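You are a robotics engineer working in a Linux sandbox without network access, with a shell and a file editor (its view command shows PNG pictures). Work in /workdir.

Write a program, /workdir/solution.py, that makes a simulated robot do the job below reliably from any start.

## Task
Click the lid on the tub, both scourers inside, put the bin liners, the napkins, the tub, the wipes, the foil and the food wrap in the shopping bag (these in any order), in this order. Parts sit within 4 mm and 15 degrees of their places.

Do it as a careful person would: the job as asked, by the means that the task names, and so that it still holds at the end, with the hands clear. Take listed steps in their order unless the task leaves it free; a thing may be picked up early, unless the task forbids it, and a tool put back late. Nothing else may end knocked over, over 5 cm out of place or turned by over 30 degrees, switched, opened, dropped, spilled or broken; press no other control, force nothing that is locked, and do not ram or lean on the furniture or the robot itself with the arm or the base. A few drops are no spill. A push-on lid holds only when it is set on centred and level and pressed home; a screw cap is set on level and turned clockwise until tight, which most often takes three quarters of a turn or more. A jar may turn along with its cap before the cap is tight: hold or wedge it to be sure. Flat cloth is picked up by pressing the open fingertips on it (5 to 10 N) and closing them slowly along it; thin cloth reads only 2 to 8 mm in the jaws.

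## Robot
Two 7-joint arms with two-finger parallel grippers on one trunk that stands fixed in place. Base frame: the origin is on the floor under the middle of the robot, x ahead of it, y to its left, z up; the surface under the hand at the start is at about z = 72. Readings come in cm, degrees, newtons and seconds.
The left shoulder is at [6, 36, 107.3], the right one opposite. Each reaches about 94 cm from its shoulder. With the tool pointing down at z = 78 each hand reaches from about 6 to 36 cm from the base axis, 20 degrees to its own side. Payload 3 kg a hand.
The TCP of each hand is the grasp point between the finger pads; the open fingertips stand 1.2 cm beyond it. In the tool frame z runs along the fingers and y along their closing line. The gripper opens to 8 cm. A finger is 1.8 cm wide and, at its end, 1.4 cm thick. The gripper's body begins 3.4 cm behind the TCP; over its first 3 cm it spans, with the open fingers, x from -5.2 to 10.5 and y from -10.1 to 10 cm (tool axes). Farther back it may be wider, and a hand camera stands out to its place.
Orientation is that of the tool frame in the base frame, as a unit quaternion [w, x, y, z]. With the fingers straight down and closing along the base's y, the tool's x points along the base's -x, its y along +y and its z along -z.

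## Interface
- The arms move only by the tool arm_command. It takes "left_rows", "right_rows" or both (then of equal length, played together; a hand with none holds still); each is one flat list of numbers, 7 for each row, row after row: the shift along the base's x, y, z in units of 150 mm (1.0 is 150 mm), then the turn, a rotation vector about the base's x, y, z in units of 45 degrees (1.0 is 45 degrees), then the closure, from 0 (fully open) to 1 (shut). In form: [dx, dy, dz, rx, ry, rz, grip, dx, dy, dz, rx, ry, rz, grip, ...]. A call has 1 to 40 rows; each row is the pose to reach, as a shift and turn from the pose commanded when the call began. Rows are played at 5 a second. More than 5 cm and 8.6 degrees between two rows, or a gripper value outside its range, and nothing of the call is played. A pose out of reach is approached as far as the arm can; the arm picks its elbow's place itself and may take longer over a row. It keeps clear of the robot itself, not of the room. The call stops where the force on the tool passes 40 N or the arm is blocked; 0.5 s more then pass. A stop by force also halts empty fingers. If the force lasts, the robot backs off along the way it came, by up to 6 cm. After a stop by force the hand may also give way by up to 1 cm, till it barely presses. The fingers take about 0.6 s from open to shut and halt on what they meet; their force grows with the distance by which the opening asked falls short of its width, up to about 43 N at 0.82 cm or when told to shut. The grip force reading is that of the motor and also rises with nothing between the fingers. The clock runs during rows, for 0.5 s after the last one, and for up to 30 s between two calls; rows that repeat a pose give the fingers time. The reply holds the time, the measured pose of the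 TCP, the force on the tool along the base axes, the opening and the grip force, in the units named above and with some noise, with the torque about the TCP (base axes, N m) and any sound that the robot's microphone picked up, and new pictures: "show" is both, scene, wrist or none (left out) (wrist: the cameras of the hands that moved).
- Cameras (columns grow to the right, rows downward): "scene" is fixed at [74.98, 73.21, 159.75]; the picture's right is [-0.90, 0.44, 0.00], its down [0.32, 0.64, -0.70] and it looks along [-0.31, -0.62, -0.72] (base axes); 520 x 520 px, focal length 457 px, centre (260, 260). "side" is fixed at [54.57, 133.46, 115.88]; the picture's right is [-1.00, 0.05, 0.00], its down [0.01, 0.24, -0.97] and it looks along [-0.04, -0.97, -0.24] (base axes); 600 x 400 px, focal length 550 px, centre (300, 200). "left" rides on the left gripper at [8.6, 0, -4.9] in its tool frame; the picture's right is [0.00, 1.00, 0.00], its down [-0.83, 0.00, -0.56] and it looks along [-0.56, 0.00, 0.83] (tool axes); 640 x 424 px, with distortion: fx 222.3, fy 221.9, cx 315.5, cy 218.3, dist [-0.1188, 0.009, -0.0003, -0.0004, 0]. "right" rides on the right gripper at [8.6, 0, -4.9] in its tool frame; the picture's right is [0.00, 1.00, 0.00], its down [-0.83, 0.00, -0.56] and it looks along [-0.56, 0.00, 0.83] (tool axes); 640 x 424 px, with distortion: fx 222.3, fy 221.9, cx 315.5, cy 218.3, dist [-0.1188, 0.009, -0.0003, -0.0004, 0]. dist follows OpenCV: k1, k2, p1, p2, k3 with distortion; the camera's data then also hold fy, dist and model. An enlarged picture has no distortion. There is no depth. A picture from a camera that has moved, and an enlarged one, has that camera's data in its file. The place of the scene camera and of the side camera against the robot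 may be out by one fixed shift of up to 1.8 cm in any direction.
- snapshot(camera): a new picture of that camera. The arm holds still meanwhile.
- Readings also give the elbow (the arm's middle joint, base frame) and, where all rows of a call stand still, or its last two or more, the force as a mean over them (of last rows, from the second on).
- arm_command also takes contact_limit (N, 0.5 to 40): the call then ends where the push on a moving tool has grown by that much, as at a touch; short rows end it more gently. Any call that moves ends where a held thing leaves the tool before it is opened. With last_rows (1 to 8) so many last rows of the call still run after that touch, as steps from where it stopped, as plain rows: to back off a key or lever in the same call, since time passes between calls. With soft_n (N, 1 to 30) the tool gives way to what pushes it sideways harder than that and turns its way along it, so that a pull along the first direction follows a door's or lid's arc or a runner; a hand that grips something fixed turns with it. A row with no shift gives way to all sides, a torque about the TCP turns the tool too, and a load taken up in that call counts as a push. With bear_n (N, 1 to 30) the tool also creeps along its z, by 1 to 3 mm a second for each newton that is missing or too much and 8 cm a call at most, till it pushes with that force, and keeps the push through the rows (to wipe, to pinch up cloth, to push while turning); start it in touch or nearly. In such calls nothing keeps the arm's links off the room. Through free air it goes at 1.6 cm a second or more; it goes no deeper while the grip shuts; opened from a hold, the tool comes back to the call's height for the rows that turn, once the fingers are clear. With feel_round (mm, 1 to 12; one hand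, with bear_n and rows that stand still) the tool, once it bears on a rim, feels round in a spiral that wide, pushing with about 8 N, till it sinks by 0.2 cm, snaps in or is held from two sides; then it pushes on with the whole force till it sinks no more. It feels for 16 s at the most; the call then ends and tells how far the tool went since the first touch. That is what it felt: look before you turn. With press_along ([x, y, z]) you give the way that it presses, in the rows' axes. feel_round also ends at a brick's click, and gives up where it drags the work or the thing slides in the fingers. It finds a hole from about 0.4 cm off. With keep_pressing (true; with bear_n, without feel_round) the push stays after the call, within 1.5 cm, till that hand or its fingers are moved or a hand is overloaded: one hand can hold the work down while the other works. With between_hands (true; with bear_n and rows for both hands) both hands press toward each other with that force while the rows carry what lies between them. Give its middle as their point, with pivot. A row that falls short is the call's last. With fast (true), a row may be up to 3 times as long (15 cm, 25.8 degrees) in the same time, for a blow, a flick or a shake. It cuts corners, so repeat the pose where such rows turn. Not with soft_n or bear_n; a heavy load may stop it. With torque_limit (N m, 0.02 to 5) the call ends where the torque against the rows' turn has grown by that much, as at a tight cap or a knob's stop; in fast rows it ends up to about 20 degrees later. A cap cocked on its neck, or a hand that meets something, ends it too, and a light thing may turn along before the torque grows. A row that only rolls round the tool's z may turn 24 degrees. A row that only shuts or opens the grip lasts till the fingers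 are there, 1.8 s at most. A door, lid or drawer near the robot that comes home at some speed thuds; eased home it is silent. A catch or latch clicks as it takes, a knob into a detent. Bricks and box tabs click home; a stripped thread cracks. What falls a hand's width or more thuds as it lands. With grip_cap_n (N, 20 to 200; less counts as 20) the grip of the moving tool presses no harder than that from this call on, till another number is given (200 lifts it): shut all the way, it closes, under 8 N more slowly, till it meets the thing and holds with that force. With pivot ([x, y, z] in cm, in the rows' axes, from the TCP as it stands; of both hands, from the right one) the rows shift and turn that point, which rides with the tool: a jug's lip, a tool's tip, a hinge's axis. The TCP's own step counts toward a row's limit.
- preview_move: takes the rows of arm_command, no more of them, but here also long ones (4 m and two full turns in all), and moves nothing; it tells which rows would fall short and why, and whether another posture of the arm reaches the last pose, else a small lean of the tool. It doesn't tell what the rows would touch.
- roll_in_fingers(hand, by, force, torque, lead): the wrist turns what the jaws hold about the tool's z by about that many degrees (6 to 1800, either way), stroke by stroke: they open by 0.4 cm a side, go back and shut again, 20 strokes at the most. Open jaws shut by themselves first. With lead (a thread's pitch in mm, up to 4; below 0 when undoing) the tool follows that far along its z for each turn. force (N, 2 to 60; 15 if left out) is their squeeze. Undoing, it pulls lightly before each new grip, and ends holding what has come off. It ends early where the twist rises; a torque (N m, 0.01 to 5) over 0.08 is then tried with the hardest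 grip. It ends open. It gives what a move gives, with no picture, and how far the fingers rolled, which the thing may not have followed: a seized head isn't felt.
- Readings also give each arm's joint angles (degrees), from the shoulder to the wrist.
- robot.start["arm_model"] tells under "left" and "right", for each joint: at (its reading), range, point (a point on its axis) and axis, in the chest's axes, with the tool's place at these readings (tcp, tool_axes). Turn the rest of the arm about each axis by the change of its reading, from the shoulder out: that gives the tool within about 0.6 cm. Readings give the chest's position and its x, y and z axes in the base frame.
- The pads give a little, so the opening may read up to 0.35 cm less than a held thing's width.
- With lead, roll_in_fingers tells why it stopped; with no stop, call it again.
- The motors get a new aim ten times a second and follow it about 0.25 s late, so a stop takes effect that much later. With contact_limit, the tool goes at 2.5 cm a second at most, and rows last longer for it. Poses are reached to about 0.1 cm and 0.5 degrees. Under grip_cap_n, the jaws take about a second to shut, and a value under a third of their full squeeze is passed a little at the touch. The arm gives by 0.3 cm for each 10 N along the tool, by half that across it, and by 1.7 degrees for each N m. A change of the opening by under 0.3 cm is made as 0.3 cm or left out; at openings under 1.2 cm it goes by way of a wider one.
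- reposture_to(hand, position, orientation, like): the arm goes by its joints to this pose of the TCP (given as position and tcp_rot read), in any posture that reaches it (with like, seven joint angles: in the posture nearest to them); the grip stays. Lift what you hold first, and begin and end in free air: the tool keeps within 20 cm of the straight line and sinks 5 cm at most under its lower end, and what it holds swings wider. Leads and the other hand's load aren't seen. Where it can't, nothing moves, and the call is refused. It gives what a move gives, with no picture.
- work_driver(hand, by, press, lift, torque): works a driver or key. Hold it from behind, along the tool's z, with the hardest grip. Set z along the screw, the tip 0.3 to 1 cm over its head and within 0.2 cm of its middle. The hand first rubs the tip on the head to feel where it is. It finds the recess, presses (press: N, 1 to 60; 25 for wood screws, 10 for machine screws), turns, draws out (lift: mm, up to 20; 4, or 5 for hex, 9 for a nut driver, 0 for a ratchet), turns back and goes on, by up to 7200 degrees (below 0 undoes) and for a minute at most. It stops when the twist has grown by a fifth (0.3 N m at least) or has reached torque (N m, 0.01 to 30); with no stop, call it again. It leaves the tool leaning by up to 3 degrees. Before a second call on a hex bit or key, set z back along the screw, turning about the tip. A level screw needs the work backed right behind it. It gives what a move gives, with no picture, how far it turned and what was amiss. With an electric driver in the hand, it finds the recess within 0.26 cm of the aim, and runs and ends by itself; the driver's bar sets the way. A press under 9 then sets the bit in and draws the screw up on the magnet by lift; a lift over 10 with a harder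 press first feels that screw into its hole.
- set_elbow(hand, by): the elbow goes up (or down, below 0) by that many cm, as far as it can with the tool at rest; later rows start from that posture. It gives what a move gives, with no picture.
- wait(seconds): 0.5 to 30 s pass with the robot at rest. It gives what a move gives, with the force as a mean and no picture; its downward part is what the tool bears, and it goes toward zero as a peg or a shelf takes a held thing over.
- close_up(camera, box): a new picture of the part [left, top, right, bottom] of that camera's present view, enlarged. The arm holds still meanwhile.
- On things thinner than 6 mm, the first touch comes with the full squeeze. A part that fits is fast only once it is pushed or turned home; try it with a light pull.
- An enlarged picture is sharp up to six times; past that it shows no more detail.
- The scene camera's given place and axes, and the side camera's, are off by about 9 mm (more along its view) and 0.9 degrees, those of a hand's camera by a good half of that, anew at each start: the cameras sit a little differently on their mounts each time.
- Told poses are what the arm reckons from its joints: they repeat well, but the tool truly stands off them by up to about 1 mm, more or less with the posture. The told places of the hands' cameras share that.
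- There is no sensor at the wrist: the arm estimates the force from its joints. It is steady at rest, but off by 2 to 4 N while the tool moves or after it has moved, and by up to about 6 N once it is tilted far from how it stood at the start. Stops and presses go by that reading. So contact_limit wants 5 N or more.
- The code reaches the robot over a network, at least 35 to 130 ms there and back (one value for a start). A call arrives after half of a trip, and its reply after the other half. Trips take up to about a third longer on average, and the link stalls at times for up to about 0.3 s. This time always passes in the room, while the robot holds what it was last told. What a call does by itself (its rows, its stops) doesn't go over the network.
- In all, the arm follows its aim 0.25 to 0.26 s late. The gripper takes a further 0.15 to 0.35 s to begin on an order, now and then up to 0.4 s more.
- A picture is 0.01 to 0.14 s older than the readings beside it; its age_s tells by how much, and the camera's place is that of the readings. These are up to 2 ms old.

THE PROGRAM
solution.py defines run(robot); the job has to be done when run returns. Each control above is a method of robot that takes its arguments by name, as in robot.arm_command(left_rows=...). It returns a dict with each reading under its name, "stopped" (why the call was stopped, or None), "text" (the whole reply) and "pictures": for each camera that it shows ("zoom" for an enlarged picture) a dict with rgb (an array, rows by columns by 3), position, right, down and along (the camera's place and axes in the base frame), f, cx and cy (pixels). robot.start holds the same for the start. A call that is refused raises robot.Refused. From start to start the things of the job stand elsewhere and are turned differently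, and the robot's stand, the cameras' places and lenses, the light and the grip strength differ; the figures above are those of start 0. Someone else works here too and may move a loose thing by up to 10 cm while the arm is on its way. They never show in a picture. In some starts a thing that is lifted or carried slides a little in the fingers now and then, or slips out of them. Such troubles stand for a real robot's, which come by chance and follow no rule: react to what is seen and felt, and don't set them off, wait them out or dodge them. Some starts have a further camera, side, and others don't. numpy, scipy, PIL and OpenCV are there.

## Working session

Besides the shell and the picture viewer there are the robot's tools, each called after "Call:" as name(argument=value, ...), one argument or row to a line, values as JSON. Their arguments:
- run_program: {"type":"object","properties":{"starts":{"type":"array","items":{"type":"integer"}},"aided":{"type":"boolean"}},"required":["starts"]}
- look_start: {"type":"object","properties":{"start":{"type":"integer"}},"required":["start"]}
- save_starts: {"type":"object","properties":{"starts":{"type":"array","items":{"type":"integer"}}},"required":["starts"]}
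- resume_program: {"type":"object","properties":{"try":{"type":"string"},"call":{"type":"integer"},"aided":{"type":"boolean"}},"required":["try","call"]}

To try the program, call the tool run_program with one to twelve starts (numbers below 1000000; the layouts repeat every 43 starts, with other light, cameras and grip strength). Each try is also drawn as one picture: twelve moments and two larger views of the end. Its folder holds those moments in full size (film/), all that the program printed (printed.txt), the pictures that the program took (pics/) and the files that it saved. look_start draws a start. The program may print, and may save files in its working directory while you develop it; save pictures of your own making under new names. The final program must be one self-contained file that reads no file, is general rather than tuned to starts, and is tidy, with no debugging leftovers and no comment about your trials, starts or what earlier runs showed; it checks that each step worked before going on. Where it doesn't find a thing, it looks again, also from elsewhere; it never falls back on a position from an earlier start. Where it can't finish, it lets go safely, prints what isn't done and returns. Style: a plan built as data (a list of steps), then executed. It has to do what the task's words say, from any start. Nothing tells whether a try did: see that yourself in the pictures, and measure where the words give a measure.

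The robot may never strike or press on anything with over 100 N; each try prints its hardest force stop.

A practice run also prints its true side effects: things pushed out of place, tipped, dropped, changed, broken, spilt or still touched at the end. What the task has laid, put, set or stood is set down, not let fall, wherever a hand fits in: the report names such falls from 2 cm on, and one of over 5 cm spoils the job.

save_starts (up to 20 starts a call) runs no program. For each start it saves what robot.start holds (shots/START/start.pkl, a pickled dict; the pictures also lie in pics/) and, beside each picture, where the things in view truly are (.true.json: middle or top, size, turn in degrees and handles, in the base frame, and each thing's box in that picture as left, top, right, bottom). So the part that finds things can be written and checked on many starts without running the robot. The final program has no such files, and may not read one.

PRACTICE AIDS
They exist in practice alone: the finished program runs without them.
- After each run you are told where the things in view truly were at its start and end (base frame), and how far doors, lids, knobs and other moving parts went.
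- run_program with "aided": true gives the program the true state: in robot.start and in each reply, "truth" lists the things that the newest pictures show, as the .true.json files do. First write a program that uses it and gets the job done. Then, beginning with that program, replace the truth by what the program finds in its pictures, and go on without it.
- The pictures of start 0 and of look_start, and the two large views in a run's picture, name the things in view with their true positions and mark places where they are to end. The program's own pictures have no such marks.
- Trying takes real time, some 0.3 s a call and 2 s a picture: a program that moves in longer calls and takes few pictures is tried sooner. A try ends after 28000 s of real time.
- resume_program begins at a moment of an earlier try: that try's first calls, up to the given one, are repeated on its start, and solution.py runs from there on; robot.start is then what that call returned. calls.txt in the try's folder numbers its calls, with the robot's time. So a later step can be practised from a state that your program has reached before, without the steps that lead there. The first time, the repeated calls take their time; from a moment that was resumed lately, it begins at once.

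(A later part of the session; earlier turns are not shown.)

```bash
cd /workdir; cat src/e_eyes.py
```

```text
# --------------------------------------------------------------------------- seeing

# Hue, its tolerance and the least saturation of each product colour.
COLOURS = {'blue': (219, 14, 0.3), 'amber': (46, 7, 0.35), 'yellow': (56, 9, 0.25), 'lime': (92, 22, 0.25),
           'green': (146, 22, 0.16), 'teal': (192, 16, 0.13), 'red': (356, 18, 0.3)}
SHAPE_SLACK = 0.3       # how far a real outline may stray from its model


def ramp(values, low, high):
    return np.clip((values - low) / (high - low), 0, 1)


class View:
    """One picture of a hand camera: its geometry, and maps of the cues that tell things apart."""

    def __init__(self, picture, pose, mount):
        self.pose = pose
        turn = pose.axes @ mount[0] @ pose.axes.T
        self.eye = picture['position'] + pose.axes @ mount[1]
        self.axes = np.array([picture['right'], picture['down'], picture['along']]) @ turn.T
        self.lens = np.array([[picture['f'], 0, picture['cx']], [0, picture['fy'], picture['cy']], [0, 0, 1]])
        self.distortion = np.asarray(picture['dist'], float)
        rgb = cv2.GaussianBlur(picture['rgb'].astype(np.float32), (0, 0), 0.8) + 4
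        sample = rgb[:2 * len(rgb) // 3:4, ::4].reshape(-1, 3)
        sample = sample[sample.sum(1) >= np.percentile(sample.sum(1), 40)]
        cast = np.median(sample / sample.mean(1, keepdims=True), axis=0)
        self.rgb = rgb / (cast * np.median(sample.mean(1)))
        self.hsv = cv2.cvtColor(self.rgb, cv2.COLOR_RGB2HSV)
        self.light = np.log(self.rgb.mean(2))
        self.cues = {'dark': -self.light, **dict.fromkeys(('light', 'edge', 'crease'), 3 * self.light)}

    def cue(self, name):
        if name not in self.cues:
            hue, saturation = self.hsv[..., 0], self.hsv[..., 1]
            if name == 'black':
                cue = ramp(-self.light, 0.5, 1.3) * (1 - ramp(saturation, 0.15, 0.3))
            elif name == 'steel':
                grain = np.abs(self.light - cv2.GaussianBlur(self.light, (0, 0), 2.0))
                grain = cv2.morphologyEx(grain, cv2.MORPH_CLOSE, np.ones((3, 3)))
                cue = ramp(cv2.medianBlur(grain, 5), 0.02, 0.08) * (1 - ramp(saturation, 0.15, 0.3))
            else:
                middle, tolerance, least = COLOURS[name]
                off = np.abs(nearest_turn(hue - middle, 0))
                cue = (1 - ramp(off, 0.6 * tolerance, 1.4 * tolerance)) * ramp(saturation, 0.4 * least, 1.6 * least)
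            self.cues[name] = cue.astype(np.float32)
        return self.cues[name]

    def project(self, points):
        ahead = (points - self.eye) @ self.axes.T
        flat = ahead[:, :2] / np.maximum(ahead[:, 2:], 0.1)
        spread = (flat ** 2).sum(1, keepdims=True)
        flat = flat * (1 + self.distortion[0] * spread + self.distortion[1] * spread ** 2)
        return flat * self.lens.diagonal()[:2] + self.lens[:2, 2]

    def on_level(self, pixels, z):
        """Where the rays through the pixels meet that height; far off for those that do not."""
        flat = cv2.undistortPoints(np.reshape(pixels, (-1, 1, 2)).astype(float), self.lens, self.distortion)[:, 0]
        rays = np.column_stack([flat, np.ones(len(flat))]) @ self.axes
        return self.eye + rays * (z - self.eye[2]) / np.minimum(rays[:, 2:], -0.01)

    def in_frame(self, pixels):
        return ((pixels > 3) & (pixels < np.subtract(self.light.shape[::-1], 4))).all(1)

    def outline(self, corners, number):
        """Points along the outline of a convex shape as this camera sees it, and their tangents."""
        rays = corners - self.eye
        ahead = unit((rays / np.linalg.norm(rays, axis=1, keepdims=True)).mean(0))
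        right = unit(np.cross(self.axes[1], ahead))
        flat = rays @ np.transpose([right, np.cross(ahead, right)]) / np.maximum(rays @ ahead, 0.01)[:, None]
        ring = corners[cv2.convexHull(flat.astype(np.float32), returnPoints=False)[:, 0]]
        sides = np.roll(ring, -1, axis=0) - ring
        lengths = np.linalg.norm(sides, axis=1)
        along = (np.arange(number) + 0.5) * lengths.sum() / number
        side = np.searchsorted(lengths.cumsum(), along)
        tangents = sides[side] / lengths[side, None]
        return ring[side] + tangents * (along - (lengths.cumsum() - lengths)[side])[:, None], tangents

    def steps(self, cue, pixels, normals, offsets):
        """How well the cue steps down going outwards, at half-pixel offsets along each normal."""
        def beside(by):
            probes = pixels[:, None] + (offsets + by)[:, None] * normals[:, None]
            return cv2.remap(self.cue(cue), probes.astype(np.float32), None, cv2.INTER_LINEAR,
                             borderMode=cv2.BORDER_REPLICATE)

        step = beside(-1.5) - beside(1.5)
        if cue == 'crease':
            step = np.minimum(beside(-3.5), beside(3.5) + 0.1) - beside(0.0)
        step = np.abs(step) if cue == 'edge' else np.maximum(step, 0)
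        return 1.3 * step / (step + 0.35)


@dataclass
class Match:
    values: np.ndarray
    score: float = 0.0      # how much of the outline in sight the picture bears out
    seen: float = 0.0       # how much of the outline is in sight
    weakest: float = 0.0    # the score of the part that fits worst
    solid: Solid = None

    @property
    def merit(self):
        return (self.score + self.weakest) / 2 * min(1.0, 0.6 + 0.6 * self.seen)


@lru_cache(maxsize=None)
def lattice(dimensions):
    return np.array(sorted(product(range(-4, 5), repeat=dimensions), key=np.linalg.norm), float)


def match(view, parts, place, values, spans, in_sight, rounds=4):
    """Search ever more finely for the values that lay the parts' outlines on the picture.

    Each part is a cue and the corners of a convex shape; place(values) gives their turn and shift.
    """
    values, strides, found = np.array(values, float), np.array(spans, float) / 4, None
    start, trials = values, lattice(len(values))
    for _ in range(rounds):
        turn, shift = place(values)
        points, tangents = (np.vstack(rows) for rows in zip(*(view.outline(corners @ turn.T + shift, 60)
                                                              for _, corners in parts)))
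        pixels = view.project(points)
        shown = view.in_frame(pixels) & in_sight(points)
        if shown.mean() < 0.15:
            return Match(values)
        points, pixels, part = points[shown], pixels[shown], np.flatnonzero(shown) // 60
        normals = (view.project(points + 0.01 * tangents[shown]) - pixels) @ [[0, -1], [1, 0]]
        normals /= np.linalg.norm(normals, axis=1, keepdims=True) + 1e-9
        own = (points - shift) @ turn
        moves = np.array([5 * ((view.project(own @ moved.T + to) - pixels) * normals).sum(1)
                          for moved, to in map(place, values + np.diag(strides) / 5)])
        reach = int(min(8 * np.abs(moves).sum(0).max() + 2, 200))
        offsets = np.arange(-reach, reach + 1) / 2
        steps = np.vstack([view.steps(parts[i][0], pixels[part == i], normals[part == i], offsets)
                           for i in np.unique(part)])
        slack = max(1.5 * np.linalg.norm(moves, axis=0).mean(),
                    SHAPE_SLACK * view.lens[0, 0] / np.linalg.norm(points - view.eye, axis=1).mean())
        hill = -(np.arange(-int(2 * slack), int(2 * slack) + 1)[None] / (2 * slack)) ** 2
        steps = ndimage.grey_dilation(steps, structure=0.8 * hill, mode='nearest')
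        index = np.clip(np.rint(2 * trials @ moves).astype(int) + reach, 0, 2 * reach)
        support = steps[np.arange(len(steps)), index]
        tried = values + trials * strides
        best = (support.mean(1) - 0.01 * (((tried - start) / spans) ** 2).sum(1)).argmax()
        values, support = tried[best], support[best]
        scores = [support[part == i].mean() for i in np.unique(part) if (part == i).sum() >= 12]
        found = Match(values, support.mean(), shown.mean(), min(scores, default=0.0))
        strides = strides / 2.6
    return found


def slab(length, width, heights, radius=0.0, shift=0.0):
    """Corners of a block with rounded upright edges."""
    arc = [radius * (heading(angle)[:2] - 1) + [length / 2, width / 2] for angle in (0, 30, 60, 90)]
    return np.unique([(shift + a * x, b * y, z) for x, y in arc for a in (1, -1) for b in (1, -1) for z in heights], axis=0)


def drum(start, end, radius):
    return np.array([(x, *(radius * heading(angle)[:2])) for x in (start, end) for angle in range(0, 360, 15)])


def ball(radius, height):
    return np.vstack([drum(z, z, np.sqrt(radius ** 2 - z ** 2))[::2, ::-1] for z in np.linspace(-height, height, 9) / 2])


TUB = np.vstack([slab(10.6, 5.6, (-1.05, 0.45), 0.8), slab(10.1, 5.2, (1.05,), 0.8)])
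SCOURER = [('steel', ball(2.25, 3.4)), ('edge', ball(1.9, 3.4))]
LINERS = np.vstack([drum(-4.2, 4.2, 2.2), drum(-3.9, 3.9, 2.5)])
# The outlines by which each thing is known, about its middle; the first is the one searched for.
LOOKS = {
    'tub': [('blue', TUB)],
    'lid': [('amber', slab(4.9, 2.2, (1.45,)))],
    'closed tub': [('amber', slab(4.9, 2.2, (2.2,))), ('blue', TUB - 1.15 * UP)],
    'first scourer': SCOURER,
    'second scourer': SCOURER,
    'bin liners': [('black', LINERS), ('edge', LINERS)],
    'napkins': [('teal', slab(11.0, 5.5, (1.5,), 0.7)), ('dark', slab(10.6, 5.35, (-1.7, 1.7), 0.7))],
    'wipes': [('lime', np.vstack([slab(12.5, 5.7, (0.0,)), slab(8.8, 5.0, (-1.4, 1.4))]))],
    'foil': [('green', slab(4.9, 4.0, (2.1,), shift=8.25)), ('edge', slab(21.4, 4.2, (2.1,)))],
    'food wrap': [('yellow', drum(3.0, 10.3, 2.1)), ('edge', drum(-10.3, 10.3, 2.1))],
}
BAG_LOOK = [('light', slab(19.9, 30.1, (-8.9,))), ('crease', slab(20.6, 30.8, (-8.9,)))]
TABLE_LOOK = [('light', slab(*TABLE.size[:2], (0.0,)))]
PADS = [('dark', np.array(list(product((0.87,), side * vec(4.0, 4.9), (-0.5, 0.94))))) for side in (1, -1)]
CAMERA_AXIS = unit(vec(-0.56, 0.0, 0.83))
GOOD_MATCH = 0.6
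POOR_MATCH = 0.4


def best_of(matches):
    return max(matches, key=lambda found: found.merit, default=Match(None))


class Sight:
    """What one picture shows of the world."""

    def __init__(self, view, world, opening, load):
        self.view, self.world = view, world
        self.hand = [Solid(vec(0, 0, -7.0), 0.0, vec(4.4, 20.4, 7.2))]
        self.hand += [Solid(vec(0, side * (opening / 2 + out), z), 0.0, vec(2.2, width, height))
                      for side in (1, -1) for out, width, z, height in ((0.7, 1.8, 0.1, 2.6), (1.8, 2.0, -2.3, 2.6))]
        self.held = [replace(load.grip.held(load.solid, view.pose), size=load.solid.size + 0.8)] if load else []

    def past_hand(self, points):
        pose = self.view.pose
        eye, points = ((part - pose.at) @ pose.axes for part in (self.view.eye, points))
        return ~np.any([box.hides(eye, points) for box in self.hand], axis=0)

    def past_bag(self, points):
        bag, eye = self.world.bag, self.view.eye
        if bag is None:
            return True
        at_rim = points + (eye - points) * ((bag.top - points[:, 2]) / (eye[2] - points[:, 2]))[:, None]
        through_top = (np.abs(bag.inner(at_rim)[:, :2]) < bag.size[:2] / 2 - 0.7).all(1) & (eye[2] > bag.top)
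        return np.where(bag.distance(points) < 0.2, through_top, ~bag.hides(eye, points, 0.3))

    def past_things(self, *ignored):
        """A test of which points nothing hides, but for the things named."""
        world = self.world
        solids = self.held + world.others(*ignored)
        solids += [world.from_bag(solid) for name, solid in world.packed.items() if name not in ignored]
        if 'tub' in world.loose:
            solids += [world.pocket(end) for name, end in world.seated.items() if name not in ignored]

        def in_sight(points):
            shown = self.past_hand(points) & ('bag' in ignored or self.past_bag(points))
            for solid in solids:
                shown &= ~solid.hides(self.view.eye, points, -0.2)
            return shown
        return in_sight

    def fit(self, parts, solid, span, in_sight, rounds=4, turn=10.0, pivot=0.0):
        """Shift and turn a level solid, about a point along it, till its outlines match."""
        def place(values):
            return about(2, values[2]), vec(*values[:2], solid.centre[2]) - pivot * heading(values[2])

        found = match(self.view, parts, place, [*solid.outer([pivot, 0, 0])[:2], solid.yaw], (span, span, turn),
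                      in_sight, rounds)
        found.solid = replace(solid, centre=place(found.values)[1], yaw=found.values[2])
        return found

    def best_fit(self, parts, guesses, span, in_sight, turn=10.0, pivot=0.0):
        rough = sorted((self.fit(parts, guess, span, in_sight, 1, turn, pivot) for guess in guesses),
                       key=lambda found: -found.merit)
        return best_of(self.fit(parts, found.solid, span / 2, in_sight, 4, turn, pivot) for found in rough[:4])

    def table(self):
        guesses = [TABLE.at(x, y, 0.0) for x in range(40, 91, 10) for y in range(-40, 41, 10)]
        return self.best_fit(TABLE_LOOK, guesses, 6.0, self.past_hand, turn=4.0)

    def bag(self, near=None):
        """Match the bag's floor, which shows from above the opening and keeps its shape."""
        def is_under_camera(bag):
            return (np.abs(bag.inner(self.view.eye)[:2]) < bag.size[:2] / 2 + 4).all()

        in_sight = self.past_things('bag')
        if near:
            return self.fit(BAG_LOOK, near, 1.5, in_sight, turn=3.0) if is_under_camera(near) else Match(None)
        guesses = [BAG.at(*self.view.eye[:2] + (x, y), self.world.table.yaw + turn)
                   for x, y, turn in product(range(-12, 13, 4), range(-16, 17, 4), (0, 14, -14))]
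        return self.best_fit(BAG_LOOK, guesses, 2.6, in_sight, turn=8.0)

    def track(self, name, solid, span=1.5):
        """Match the thing near where it should be."""
        in_sight = self.past_things(name, *['tub'] * (name in SCOURERS))
        flips = (0, 180) if LOOKS[name][0][1][:, 0].mean() > 1 else (0,)
        return best_of(self.fit(LOOKS[name], replace(solid, yaw=solid.yaw + flip), span, in_sight) for flip in flips)

    def search(self, name, bottom=TABLE_Z, is_possible=lambda solid: True):
        """Match the thing wherever its colour shows."""
        cue, corners = LOOKS[name][0]
        pivot, kind = corners[:, 0].mean(), KINDS[name]
        mask = cv2.morphologyEx((self.view.cue(cue) > 0.5).astype(np.uint8), cv2.MORPH_OPEN, np.ones((3, 3)))
        rows, columns = np.nonzero(mask[::2, ::2])
        if len(rows) < 4:
            return Match(None)
        spots = self.view.on_level(2 * np.column_stack([columns, rows]), bottom + kind.size[2] / 2 + corners[:, 2].mean())
        in_sight = self.past_things(name, *['tub'] * (name in SCOURERS))
        spots = spots[(self.world.table.distance(spots * [1, 1, 0] + TABLE_Z * UP) < 0.5) & in_sight(spots)]
        cells, cell, counts = np.unique(spots[:, :2] // 3.0, axis=0, return_inverse=True, return_counts=True)
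        yaws = (0,) if name in SCOURERS else range(0, 360 if pivot > 1 else 180, 20)
        guesses = []
        for index in np.argsort(-counts)[:24 if name in SCOURERS else 12]:
            middle = spots[cell.ravel() == index].mean(0)
            guesses += [kind.at(*(middle - pivot * heading(yaw))[:2], yaw, bottom) for yaw in yaws]
        found = self.best_fit(LOOKS[name], filter(is_possible, guesses), 2.4, in_sight, 12.0, pivot)
        return found if found.solid and is_possible(found.solid) else Match(None)

    def grip(self, load):
        """Match the held thing as it sits in the fingers."""
        pose, grip = self.view.pose, load.grip
        frame = about(2, pose.yaw) @ about(0, pose.roll)

        def placing(flip):
            def place(values):
                turn = frame @ about(1, pose.pitch - values[2])
                return turn @ about(2, flip), pose.at - turn @ vec(values[0], 0, values[1])
            return place

        return best_of(match(self.view, LOOKS[load.name], placing(flip), (grip.along, grip.rise + 0.3, grip.pitch),
                             (1.2, 1.2, 8.0), self.past_hand) for flip in (0, 180))
```

```bash
cd /workdir; cat src/f_job.py
```

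```text
# --------------------------------------------------------------------------- the job

TRIES = 3
LID_LEAD = 0.35


class Job:
    def __init__(self, robot):
        self.world = World()
        self.arms = Arms(robot)
        self.planner = Planner(self.world, self.arms)
        self.eyes = Eyes(robot, self.world, self.arms)
        self.load = None        # what it holds

    # ---- getting about

    def approach(self, choose):
        """Go to the way that choose(last choice) gives, looking and choosing anew until it holds."""
        arms, way, looked = self.arms, None, False
        for _ in range(8):
            way = choose(way)
            if way is None:
                return None
            hand, here = way.hand, arms.pose[way.hand]
            lookout = way.high if way.goal and way.goal.in_bag else way.hover
            if looked and hand == arms.working and here.is_near(lookout, 2.0, 10):
                arms.go(hand, lookout)
                arms.way = way
                return way
            if looked and hand == arms.working and here.is_near(way.high, 6.0, 20):
                arms.go(hand, way.high, way.hover)
                arms.way = way
            elif (hand == arms.working and arms.way and lookout is way.hover
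                  and self.planner.is_clear(hand, here, way.hover, self.load)):
                arms.go(hand, way.hover)
                arms.way = way
            else:
                arms.travel(hand, way.high)
                if not self.load:
                    arms.open(hand, MAX_OPENING)
            self.eyes.observe(hand, self.load)
            looked = True
        raise Setback('the place keeps changing')

    # ---- finding things

    def look_at(self, target, height, avoid=()):
        """Look down at a point from somewhere new; returns where the camera was."""
        self.arms.leave()
        view = self.planner.viewpoint(target, height, avoid)
        if view is None:
            return None
        self.arms.travel(*view)
        return self.eyes.observe(view[0], self.load)

    def survey(self):
        self.eyes.first_look()
        for side in (1, -1):
            self.look_at(self.world.bag.outer([8, 33 * side, -9]), 45)

    def find(self, name):
        if name not in self.world.loose:
            raise Setback(f'the {name} cannot be found')
        return self.world.loose[name]

    # ---- taking and setting down

    def take(self, name, goals, limit=np.inf):
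        """Take the thing in a grip that also serves one of the goals(); False if there is none."""
        def choose(last):
            self.find(name)
            return self.planner.transfer(name, goals(), limit, last)

        way = self.approach(choose)
        if way is None:
            return False
        hand, solid, squeeze = way.hand, self.world.loose[name], KINDS[name].squeeze
        self.descend(way, name)
        if squeeze:
            self.arms.open(hand, solid.size[1] - squeeze)
        elif abs(self.arms.shut(hand) - solid.size[1] + 0.2) > 0.8:
            self.arms.open(hand, way.opening)
            raise Setback(f'the fingers missed the {name}')
        tilt = KINDS[name].tilt * (-1 if way.grip.pitch > 0 else 1)
        self.load = Load(name, self.world.loose.pop(name), way.tilted(tilt).grip, self.arms.width(hand))
        way = self.arms.way = way.tilted(tilt)
        self.arms.go(hand, way.end.raised(0.8), way.near, way.hover, step=2.0)
        return True

    def descend(self, way, name):
        """Lower the open fingers round the thing."""
        self.arms.open(way.hand, way.opening)
        self.arms.go(way.hand, way.near, step=2.5)
        if self.arms.feel(way.hand, way.end) > 0.35:
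            raise Setback(f'the fingers met something over the {name}')

    def bring(self, goals):
        """Carry the load to just over one of the goals(); returns the way, or None."""
        hand = self.arms.working

        def choose(_):
            if self.arms.width(hand) < self.load.width - 1.5:
                raise Setback(f'the {self.load.name} slipped out')
            return self.planner.placement(self.load.name, hand, self.load.grip, goals())

        way = self.approach(choose)
        if way:
            self.arms.go(hand, way.hover, way.near, way.end.shifted(1.2 * UP), step=2.5)
        return way

    def release(self, way):
        """Let go and draw back; returns where the thing was left."""
        solid = self.load.grip.held(self.load.solid, self.arms.pose[way.hand])
        self.arms.open(way.hand, way.opening)
        self.load = None
        self.arms.go(way.hand, way.near, step=1.5)
        self.arms.go(way.hand, way.hover, step=2.5)
        return solid

    def set_down(self, goals):
        """Set the load down at one of the goals(); False if the hand can reach none."""
        name = self.load.name
        way = self.bring(goals)
        if way is None:
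            return False
        dip = self.load.solid.size[0] / 2 * np.sin(np.radians(KINDS[name].tilt))
        self.arms.feel(way.hand, way.end.shifted((0.05 + dip) * UP), step=0.25)
        solid = self.release(way).shifted(-dip * UP)
        if way.goal.in_bag:
            self.world.pack(name, solid)
            self.arms.leave()
        else:
            self.world.loose[name] = replace(solid, centre=way.goal.solid.centre)
        self.eyes.observe(way.hand)
        return True

    def put_aside(self, hands=tuple(SHOULDERS)):
        load = self.load
        here = load.grip.held(load.solid, self.arms.pose[self.arms.working])
        spots = self.planner.free_spots(load.name, here, hands)
        if not self.set_down(lambda: spots):
            raise Setback(f'there is no free place for the {load.name}')

    def make_handy(self, name, hands):
        """Move the thing to where one of the hands has free access: carry it, or else push it."""
        spots = self.planner.free_spots(name, self.find(name), hands)
        plan = None if self.take(name, lambda: spots, limit=12.0) else self.planner.shove(name)
        if plan is None:
            if not self.load and not self.take(name, lambda: spots):
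                raise Setback(f'no hand can get at the {name}')
            if not self.set_down(lambda: spots):
                self.put_aside()
            return
        way, push = plan
        self.arms.travel(way.hand, way.high)
        self.arms.open(way.hand, way.opening)
        self.arms.way = way
        self.arms.go(way.hand, way.hover, way.near, step=2.5)
        if self.arms.feel(way.hand, way.end) < 0.8:
            self.arms.feel(way.hand, way.end.shifted(push), step=0.5, force=10)
            self.world.loose[name] = self.world.loose[name].shifted(push)
            self.arms.go(way.hand, self.arms.pose[way.hand].shifted(6 * UP - 0.5 * unit(push)), step=2.0)
            self.arms.way = None
        self.arms.leave()
        self.eyes.observe(way.hand)

    def fetch(self, name, goals):
        """Get the thing into a hand that can take it to one of the goals()."""
        for _ in range(4):
            if self.load or self.take(name, goals, limit=7.0):
                return
            grip = Grip(0.0, self.find(name).size[2] / 2 - KINDS[name].depth, 0.0)
            able = [hand for hand in SHOULDERS
                    if next(self.planner.ways_to_put(name, hand, grip, goals()), None)] or list(SHOULDERS)
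            if any(self.planner.is_handy(name, self.find(name), hand) for hand in able):
                break
            self.make_handy(name, able)
        if not self.take(name, goals):
            raise Setback(f'no hand can take the {name} to its place')

    # ---- the steps of the plan

    def make_room_for_tub(self):
        for _ in range(4):
            tub = self.find('tub')
            if any(self.planner.is_handy('tub', tub, hand) for hand in SHOULDERS):
                return
            self.make_handy('tub', tuple(SHOULDERS))
        raise Setback('the tub cannot be brought into the open')

    def seat_scourer(self, name):
        def pockets():
            tub = self.find('tub')
            places = [tub.outer([end * POCKET_OFFSET, 0, 0]) for end in (1, -1)]
            taken = [tub.outer([end * POCKET_OFFSET, 0, 0]) for end in self.world.seated.values()]
            return [Goal(KINDS[name].at(x, y, tub.yaw, TABLE_Z + 0.9), beside=('tub',))
                    for x, y, z in places if all(np.linalg.norm(t - [x, y, z]) > 1 for t in taken)]

        if not self.load:
            self.make_room_for_tub()
        self.fetch(name, pockets)
        way = self.bring(pockets)
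        if way is None:
            raise Setback('the tub is out of reach')
        self.arms.feel(way.hand, way.end, step=0.25)
        solid = self.release(way)
        self.world.seated[name] = np.sign(self.world.loose['tub'].inner(solid.centre)[0])
        self.eyes.observe(way.hand)

    def set_lid_on(self):
        """Lay the lid on the tub, a little off along it so that a known end sinks over the neck."""
        def seat():
            tub = self.find('tub')
            x, y, _ = tub.outer([LID_LEAD, 0, 0])
            return [Goal(KINDS['lid'].at(x, y, tub.yaw, tub.top), beside=('tub',))]

        if not self.load:
            self.make_room_for_tub()
        self.fetch('lid', seat)
        way = self.bring(seat)
        if way is None:
            raise Setback('the tub is out of reach')
        self.arms.feel(way.hand, way.end.shifted(0.08 * UP), step=0.25)
        self.release(way)
        tub = self.world.loose.pop('tub')
        self.world.loose['closed tub'] = KINDS['closed tub'].at(*tub.centre[:2], tub.yaw)

    def click_lid(self):
        """Square the loose lid up with the jaws, slide it home along the tub and press it down."""
        def choose(_):
            return self.planner.first_followable(
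                self.planner.ways_straight_down('closed tub', self.find('closed tub'), SHOULDERS, 2.3))

        arms = self.arms
        for direction in (-1, 1, -1):
            way = self.approach(choose)
            if way is None:
                raise Setback('the tub is out of reach')
            hand, tub = way.hand, self.world.loose['closed tub']
            self.descend(way, 'tub')
            arms.shut(hand)
            arms.open(hand, 6.6)
            upper = way.end.shifted(1.6 * UP)
            arms.go(hand, upper, step=1.0)
            arms.shut(hand)
            slide = direction * 0.9 * heading(tub.yaw)
            arms.go(hand, upper.shifted(slide + 0.05 * UP), step=0.25)
            arms.open(hand, 6.6)
            top = way.end.shifted(slide).level_with(tub.top + FINGERTIP)
            arms.go(hand, top.shifted(1.5 * UP), step=1.5)
            arms.open(hand, 3.0)
            arms.go(hand, top.shifted(0.6 * UP), step=0.5)
            for force in (24, 36):
                if not self.is_latched():
                    arms.feel(hand, top.shifted(-1.5 * UP), step=0.12, force=force)
                    arms.go(hand, top.shifted(0.9 * UP), step=0.5)
            self.world.loose['closed tub'] = tub.shifted(slide)
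            arms.go(hand, way.hover, step=2.5)
            arms.open(hand, MAX_OPENING)
            print('latched', direction, force, self.is_latched())
            if self.is_latched():
                self.eyes.observe(hand)
                return
        raise Setback('the lid does not click')

    def is_latched(self):
        return self.arms.sounds[-1:] == ['snap']

    def fold_handle_out(self):
        self.look_at(self.world.bag.centre, 45)
        plan = self.planner.handle_arc()
        if plan is None:
            raise Setback('no hand reaches the handle')
        hand, (above, pinch, *arc, clear) = plan
        self.arms.travel(hand, above)
        self.arms.open(hand, 5.6)
        self.arms.go(hand, pinch, step=2.5)
        print('pinch', self.arms.shut(hand))
        self.arms.play(hand, [pose for a, b in zip([pinch] + arc, arc) for pose in between(a, b, 2.0, 7.0)])
        self.arms.open(hand, MAX_OPENING)
        self.arms.go(hand, clear, step=2.5)
        self.look_at(self.world.bag.centre, 45)

    def put_in_bag(self, name, slot):
        def places():
            solid = self.load.solid if self.load else self.find(name)
            return self.planner.bag_goals(solid, slot) or self.planner.bag_goals(solid, slot, anywhere=True)

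        self.fetch(name, places)
        if not self.set_down(places):
            if not self.set_down(lambda: self.planner.bag_goals(self.load.solid, slot, anywhere=True)):
                raise Setback(f'there is no room for the {name} in the bag')

    def withdraw(self):
        self.arms.leave()
        if self.arms.working:
            self.arms.go(self.arms.working, PARKED[self.arms.working])

    # ---- carrying the plan out

    def recover(self):
        """After a setback: hold nothing, stand clear and know where things are."""
        hand = self.arms.working
        if self.load and self.arms.width(hand) > self.load.width - 1.5:
            self.put_aside()
        elif self.load:
            self.load = None
            self.arms.open(hand, MAX_OPENING)
        self.arms.leave()
        self.eyes.observe(hand)
        for side in (1, -1):
            self.look_at(self.world.bag.outer([8, 33 * side, -9]), 45)

    def carry_out(self, step, arguments):
        for attempt in range(TRIES):
            try:
                if attempt:
                    self.recover()
                step(self, *arguments)
                return True
            except Setback as setback:
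                print(f'Setback: {setback}')
        return False


@dataclass
class Load:
    """The thing in the working hand."""
    name: str
    solid: Solid
    grip: Grip
    width: float


# A slot is x, y and heading in the bag's frame, and the height of its layer. The hand is nearly
# as wide as the bag, so the things lie crosswise in three layers about the middle.
PLAN = [
    ('find the things', Job.survey),
    ('seat the first scourer', Job.seat_scourer, 'first scourer'),
    ('seat the second scourer', Job.seat_scourer, 'second scourer'),
    ('set the lid on the tub', Job.set_lid_on),
    ('click the lid home', Job.click_lid),
    ('fold the handle out of the way', Job.fold_handle_out),
    ('bag the food wrap', Job.put_in_bag, 'food wrap', (0.5, -6.9, 39, 0.0)),
    ('bag the bin liners', Job.put_in_bag, 'bin liners', (-2.8, 8.0, 44, 0.0)),
    ('bag the foil', Job.put_in_bag, 'foil', (0.0, 0.8, 42, 0.0)),
    ('bag the tub', Job.put_in_bag, 'closed tub', (-3.0, -4.4, 157, 4.2)),
    ('bag the napkins', Job.put_in_bag, 'napkins', (4.1, 2.5, 0, 4.2)),
    ('bag the wipes', Job.put_in_bag, 'wipes', (0.2, -0.2, 48, 8.6)),
    ('withdraw the hands', Job.withdraw),
]


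def run(robot):
    job = Job(robot)
    for index, (title, step, *arguments) in enumerate(PLAN):
        if not job.carry_out(step, arguments):
            print('Not done:', '; '.join(title for title, *_ in PLAN[index:]))
            return
```

```bash
cd /workdir; cat dev/aided_eyes.py dev/build.sh dev/trace.py dev/eye.py dev/ed.py dev/vis.py; cat /tmp/s16.py /tmp/s17.py /tmp/s7.py; ls runs | tail -60
```

```text
# ---- development only: eyes that use the truth
TRUE_NAMES = {'tub lid': 'lid'}
def true_solid(t, name):
    yaw = t.get('yaw', 0) + (90 if name in ('wipes', 'food wrap', 'bin liners') else 0)
    k = KINDS[name]
    return Solid(vec(*t['centre']), yaw, vec(*k.size), k.roll)


class Eyes:
    def __init__(s, robot, world, arms):
        s.robot, s.world, s.arms = robot, world, arms

    def take(s, truth, load=None):
        w = s.world
        for t in truth:
            n = TRUE_NAMES.get(t['name'], t['name'])
            if n == 'shopping bag':
                c = np.array(t['corners'])
                if w.bag is None:
                    w.bag = BAG.at(t['centre'][0] - .7, t['centre'][1], 0.)
                    w.table = Solid(vec(w.bag.centre[0] + 10.8, w.bag.centre[1], 72), 0., vec(55, 120, 0))
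                elif abs(t['centre'][1] - w.bag.centre[1]) > .3 or True:
                    pass
                continue
            if n == 'steel scourer':
                free = [k for k in SCOURERS if k not in w.seated and not (load and load.name == k)]
                if not free or t['centre'][2] > 73.9: continue
                d = [np.linalg.norm(w.loose[k].centre - t['centre']) if k in w.loose else 4. for k in free]
                n = free[int(np.argmin(d))]
            if n not in KINDS or (load and load.name == n) or n in w.packed: continue
            if 'closed tub' in w.loose or 'closed tub' in w.packed or (load and load.name == 'closed tub'):
                if n == 'lid': continue
                if n == 'tub':
                    if 'closed tub' in w.loose:
                        w.loose['closed tub'] = KINDS['closed tub'].at(*t['centre'][:2], nearest_turn(t['yaw'], w.loose['closed tub'].yaw, 180))
                    continue
            if 'corners' in t:
                c = np.array(t['corners']); e = max([c[1] - c[0] + c[2] - c[3], c[2] - c[1] + c[3] - c[0]], key=np.linalg.norm)
                t = dict(t, yaw=bearing(e) - (90 if n in ('wipes', 'food wrap', 'bin liners') else 0))
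            if n == 'bin liners' and n in w.loose and abs(nearest_turn(t['yaw'] + 90 - w.loose[n].yaw, 0, 180)) > 70: t = dict(t, yaw=t['yaw'] + 90)
            if 'yaw' not in t and n in w.loose: t = dict(t, yaw=w.loose[n].yaw - (90 if n in ('wipes', 'food wrap', 'bin liners') else 0))
            so = true_solid(t, n)
            if n in w.loose: so = replace(so, yaw=nearest_turn(so.yaw, w.loose[n].yaw, 180))
            w.loose[n] = KINDS[n].at(*so.centre[:2], so.yaw)

    def first_look(s):
        s.take(s.robot.start['truth'])

    def observe(s, hand, load=None):
        r = s.robot.snapshot(camera=hand)
        s.take(r['truth'], load)
        return s.arms.pose[hand].at
#!/bin/bash
# build.sh aided|trace|final
cd /workdir
case $1 in
 aided) cat src/[a-d]_*.py dev/aided_eyes.py src/f_*.py dev/trace.py > ${2:-solution.py};;
 trace) cat src/[a-f]_*.py dev/trace.py > ${2:-solution.py};;
 final) cat src/[a-f]_*.py > ${2:-solution.py};;
esac


# ---- development only: log of calls, pictures and beliefs
import pickle as _pickle, time as _time
class _Spy:
    def __init__(s, robot):
        s._r = robot; s.start = robot.start; s.Refused = robot.Refused; s.n = 0; s.shots = []; s.log = open('log.txt', 'w'); s.t = 0; s.job = None
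    def __getattr__(s, name):
        f = getattr(s._r, name)
        def call(**k):
            s.n += 1
            try: r = f(**k)
            except s.Refused as e:
                s.say('REFUSED', name, e); raise
            s.t = r.get('time', s.t)
            if name == 'arm_command':
                h = 'left' if 'left_rows' in k else 'right'
                extra = [x[:160] for x in r['text'].split('\n') if not x.startswith(('left_', 'right_', 'time', 'chest', 'truth', 'stops so', 'left joints', 'right joints')) and 'joints allow' not in x]
                s.say(h[0], len(k[h + '_rows']) // 7, r[h + '_position'], 'F', r[h + '_contact_force'], 'w', r[h + '_grip_width'], 'ff', r[h + '_finger_force'], {a: b for a, b in k.items() if 'rows' not in a and 'cap' not in a} or '', *extra)
            elif name == 'preview_move':
                if 'fall short' in r['text']: s.say('preview', r['text'][:300].replace('\n', ' | '))
            elif name in ('snapshot', 'close_up'):
                j = s.job; h = k['camera']
                s.shots.append(dict(n=s.n, t=s.t, hand=h, truth=r.get('truth'), step=s.step, pose=dict(vars(j.arms.pose[h])), width=j.arms.width(h),
                    load=j.load and (j.load.name, dict(vars(j.load.grip))), seated=dict(j.world.seated), packed={n: dict(vars(j.world.from_bag(x))) for n, x in j.world.packed.items()},
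                    loose={n: dict(vars(x)) for n, x in j.world.loose.items()}, bag=j.world.bag and dict(vars(j.world.bag)), cam={a: b for a, b in list(r['pictures'].values())[0].items() if a != 'rgb'}))
                _pickle.dump(s.shots, open('shots.pkl', 'wb'))
                s.say('shot', len(s.shots) - 1, h)
            return r
        return call
    def say(s, *a):
        print(f'#{s.n} t={s.t}', *a, file=s.log, flush=True)
_run, _carry, _print = run, Job.carry_out, print
def _carry_out(self, step, arguments):
    spy = self.arms.robot; spy.job = self; spy.step = step.__name__ + ' ' + str(arguments[:1]); spy.say('=====', spy.step)
    return _carry(self, step, arguments)
Job.carry_out = _carry_out
def _wrap(cls, name, fmt):
    f = getattr(cls, name)
    def g(self, *a, **k):
        t = _time.process_time(); r = f(self, *a, **k); self.arms.robot.say(name, f'{_time.process_time() - t:.1f}s', fmt(a, r)); return r
    setattr(cls, name, g)
def _p(p): return f'{p.at.round(1)} y{p.yaw:.0f} p{p.pitch:.0f} r{p.roll:.0f}'
def _w(w): return w and f'{w.hand} c{w.cost:.1f} {_p(w.end)} o{w.opening:.1f} {w.grip and round(w.grip.along, 2)} step{(w.hover.at - w.end.at)[:2].round(1)}'
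_wrap(Planner, 'transfer', lambda a, r: f'{a[0]} {_w(r)}')
_wrap(Planner, 'placement', lambda a, r: f'{a[0]} {_w(r)}')
_wrap(Planner, 'shove', lambda a, r: f'{a[0]} {r and _w(r[0])} {r and r[1].round(1)}')
_wrap(Planner, 'free_spots', lambda a, r: f'{a[0]} {a[2]} {len(r)}')
_wrap(Planner, 'handle_arc', lambda a, r: r and f'{r[0]} {_p(r[1][1])} {_p(r[1][-2])}')
_wrap(Planner, 'viewpoint', lambda a, r: r and f'{r[0]} {_p(r[1])}')
def run(robot):
    global print
    spy = _Spy(robot)
    def print(*a, **k):
        _print(*a, **k)
        if not k: spy.say('PRINT', *a)
    _run(spy)
    _print('end', spy.t)
import sys,os,pickle,importlib.util,numpy as np,time
sys.path.insert(0,'/workdir/dev')
os.system(f'/workdir/dev/build.sh final /tmp/es{os.getpid()}.py')
sp=importlib.util.spec_from_file_location('es',f'/tmp/es{os.getpid()}.py'); M=importlib.util.module_from_spec(sp); sys.modules['es']=M; sp.loader.exec_module(M)
from es import *
from ds import *
cv2.setNumThreads(1)
np.set_printoptions(precision=2,suppress=True,linewidth=200)
TRUE_NAMES={'tub lid':'lid','steel scourer':'first scourer'}
def true_solid(t):
    n=TRUE_NAMES.get(t['name'],t['name'])
    if n not in KINDS: return n,None
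    yaw=t.get('yaw',0)+(90 if n in('wipes','food wrap','bin liners') else 0)
    if 'corners' in t:
        c=np.array(t['corners']); yaw=bearing(max([c[1]-c[0]+c[2]-c[3],c[2]-c[1]+c[3]-c[0]],key=np.linalg.norm))
    return n,Solid(vec(*t['centre']),yaw,vec(*KINDS[n].size),KINDS[n].roll)
def start_pose(s,h):
    w,x,y,z=s[h+'_tcp_rot']; turn=Rotation.from_quat([x,y,z,w])*Rotation.from_matrix(FINGERS_DOWN.T); yaw,roll,pitch=turn.as_euler('ZXY',degrees=True)
    return Pose(vec(*s[h+'_position']),yaw,pitch,roll)
NOMOUNT=(np.eye(3),np.zeros(3))
def runs(pat='01[024]_* 029_*'): return sorted(d for p in pat.split() for d in glob.glob('/workdir/runs/'+p))
AX=vec(-.56,0,.83)
def calib(v,q,g=(0,0,0,0),sp=(.8,.8,.8,1.2),rounds=5):
    x,y0,y1,z0,z1=q
    parts=[('dark',np.array([(x,s*(4+y),z) for y in(y0,y1) for z in(z0,z1)])) for s in(1,-1)]
    def place(a):
        R=Rotation.from_rotvec(a[3]*AX,degrees=True).as_matrix().T
        return v.pose.axes@R, v.pose.at+v.pose.axes@(CAMERA_AT-R@(CAMERA_AT+a[:3]))
    return match(v,parts,place,g,sp,lambda p:True,rounds)
def mount_of(a): return Rotation.from_rotvec(a[3]*AX,degrees=True).as_matrix(),a[:3]
def draw(v,parts,turn,shift,im,col=(0,0,255),k=1):
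    for c,P in parts:
        for u,w in v.project(v.outline(P@turn.T+shift,60)[0]):
            if abs(u)<2000 and abs(w)<2000: cv2.circle(im,(int(u*k+k/2),int(w*k+k/2)),1,col,-1)
def world_of(s):
    w=World(); w.bag=Solid(**s['bag']); w.table=TABLE.at(w.bag.centre[0]+10.8,w.bag.centre[1],0)
    w.loose={n:Solid(**x) for n,x in s['loose'].items()}; w.seated=dict(s['seated'])
    for n,x in s['packed'].items(): w.pack(n,Solid(**x))
    w.covered='closed tub' in(*w.loose,*w.packed,s['load'] and s['load'][0]); return w
def load_of(s): return s['load'] and Load(s['load'][0],KINDS[s['load'][0]].at(0,0,0),Grip(**s['load'][1]),s['width'])
def sub(p,a,b,new):
    s=open(p).read(); i=s.index(a); j=s.index(b,i) if b else len(s); open(p,'w').write(s[:i]+new+s[j:])
def rep(p,a,b):
    s=open(p).read(); assert a in s,(p,a); open(p,'w').write(s.replace(a,b))
G,W,P,A,E,J=['/workdir/src/'+n+'.py' for n in('a_geometry','b_world','c_planner','d_arms','e_eyes','f_job')]
# vis.py name:file ... : picture crop | key cue, with the searched outline (red) 
exec(open('/workdir/dev/eye.py').read())
MT=pickle.load(open('/tmp/mounts.pkl','rb')); L=[]
for a in sys.argv[1:]:
    name,d,k=a.split(':'); s=[s for s in run_shots('/workdir/runs/'+d.replace('_','_start')) if f'/{k}_' in s['file']][0]; name=[n for n in KINDS if n.startswith(name)][0]
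    w=world_of(s); v=View(pic(s),Pose(**s['pose']),MT[s['start'],s['hand']]); S=Sight(v,w,s['width'],load_of(s)); old=w.loose.pop(name)
    m=S.search(name,is_possible=lambda so:all(o.distance(so.centre)>1 for o in w.others()) and w.on_table(so,-1) and w.bag.distance(so.centre)>1)
    im=(np.clip(v.rgb*.6,0,1)**.8*255).astype(np.uint8)[...,::-1].copy(); cue=cv2.cvtColor((v.cue(LOOKS[name][-1 if name=='closed tub' else 0][0])*255).astype(np.uint8),cv2.COLOR_GRAY2BGR)
    uv=v.project(np.vstack([old.surface(3)]+([m.solid.surface(3)] if m.solid else []))).clip(0,[640,424]); lo,hi=uv.min(0),uv.max(0); r=int((hi-lo).max()*1.4+10); k=300/r; c=(lo+hi)/2; P=[]
    for x in(im,cue):
        x=cv2.resize(cv2.getRectSubPix(x,(r,r),tuple(c)),(300,300),interpolation=cv2.INTER_CUBIC)
        if m.solid:
            for _,C in LOOKS[name]:
                for u in (v.project(v.outline(m.solid.outer(C),60)[0])-c)*k+150: cv2.circle(x,tuple(int(q) for q in u.clip(-9,999)),1,(0,0,255),-1)
        P.append(x)
    cv2.putText(P[0],f'{a} {m.merit:.2f}',(3,14),0,.5,(0,255,255),1); L.append(np.hstack(P))
while len(L)%3: L.append(L[0]*0)
cv2.imwrite('/tmp/a.png',np.vstack([np.hstack(L[i:i+3]) for i in range(0,len(L),3)]))
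exec(open('/workdir/dev/eye.py').read())
MT=pickle.load(open('/tmp/mounts.pkl','rb')); R=[]
S_=[s for d in runs() for s in run_shots(d) if s['bag'] and s['truth']][int(sys.argv[1])::10]
for s in S_:
    w=world_of(s); TT=[true_solid(t) for t in s['truth']]
    v=View(pic(s),Pose(**s['pose']),MT[s['start'],s['hand']]); S=Sight(v,w,s['width'],load_of(s))
    for name in w.unbagged():
        if s['load'] and s['load'][0]==name: continue
        key={'second scourer':'first scourer','closed tub':'tub'}.get(name,name); cand=[so for n,so in TT if n==key and abs(so.bottom-72)<.3]
        old=w.loose.pop(name,None); t0=time.time()
        m=S.search(name,is_possible=lambda so:all(o.distance(so.centre)>1 for o in w.others()) and w.on_table(so,-1) and w.bag.distance(so.centre)>1); dt=time.time()-t0
        if old: w.loose[name]=old
        if old and cand: cand=[min(cand,key=lambda so:np.linalg.norm(so.centre-old.centre))]
        so=cand[0] if cand else old
        if so is None: continue
        so=KINDS[name].at(*so.centre[:2],so.yaw); tr=S.track(name,so)
        err=np.linalg.norm((m.solid.centre-so.centre)[:2]) if m.solid else 99; ye=abs(nearest_turn(m.solid.yaw-so.yaw,0,180)) if m.solid and 'scour' not in name else 0
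        R.append(dict(name=name,file=s['file'],merit=m.merit,seen=m.seen,err=err,ye=ye,dist=np.linalg.norm(v.eye-so.centre),tm=tr.merit,ts=tr.seen,te=np.linalg.norm((tr.solid.centre-so.centre)[:2]) if tr.solid else 9,dt=dt,at=m.solid and m.solid.centre,true=so.centre))
pickle.dump(R,open(f'/tmp/R{sys.argv[1]}.pkl','wb'))
import pickle,numpy as np
np.set_printoptions(precision=2,suppress=True,linewidth=200)
R=sum((pickle.load(open(f'/tmp/R{i}.pkl','rb')) for i in(0,3)),[])
for n in sorted({r['name'] for r in R}):
    L=[r for r in R if r['name']==n]; vis=[r for r in L if r['ts']>.8 and r['dist']<55]; ok=[r for r in vis if r['err']<1 and r['merit']>.6]
    print(f"{n:15} n{len(L)} vis{len(vis)} found{len(ok)} merit",np.percentile([r['tm'] for r in vis],[2,10,50]),'err',np.percentile([r['err'] for r in ok],[50,90]),'time',np.mean([r['dt'] for r in L]).round(2))
    for r in L:
        if r['merit']>.55 and (r['err']>1.2 or r['ye']>12): print('    FALSE',r['file'][14:],*[f'{k}={r[k]:.2f}' for k in('merit','seen','err','ye','dist','tm','ts')],r['at'][:2])
    for r in vis:
        if r not in ok and not(r['merit']>.55 and r['err']>1.2): print('    MISS',r['file'][14:],*[f'{k}={r[k]:.2f}' for k in('merit','err','dist','tm','ts','te')])
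exec(open('/workdir/dev/eye.py').read())
q=np.array([.87,0,.9,-.5,.94]); R={}
for n in range(30):
  for h in('left','right'):
    v=View(start(n)['pictures'][h],start_pose(start(n),h),NOMOUNT)
    R[n,h]=max((calib(v,q,(x,y,0,0),(.7,.7,1.3,1.2)) for x in(-.8,0,.8) for y in(-.8,0,.8)),key=lambda m:m.score)
A=np.array([r.values for r in R.values()]); print(A.mean(0),A.std(0),np.percentile([r.score for r in R.values()],[0,10,50]))
pickle.dump({k:mount_of(r.values) for k,r in R.items()},open('/tmp/mounts.pkl','wb'))
010_start3
010_start8
011_start0
011_start1
011_start15
011_start2
011_start22
011_start3
011_start4
011_start6
011_start7
011_start8
012_start0
012_start1
012_start3
012_start4
012_start6
012_start8
013_start6
014_start1
014_start14
014_start17
014_start2
014_start4
014_start8
014_start9
015_start6
016_start8
017_start8
018_start8
019_start8
020_start8
021_start8
022_start8
023_start8
024_start8
025_start8
026_start8
027_start8
028_start8
029_start1
029_start11
029_start12
029_start2
029_start5
029_start8
030_start8
031_start8
032_start8
033_start1
033_start2
033_start8
034_start8
035_start8
036_start8
037_start8
038_start1
038_start2
038_start3
038_start8
```

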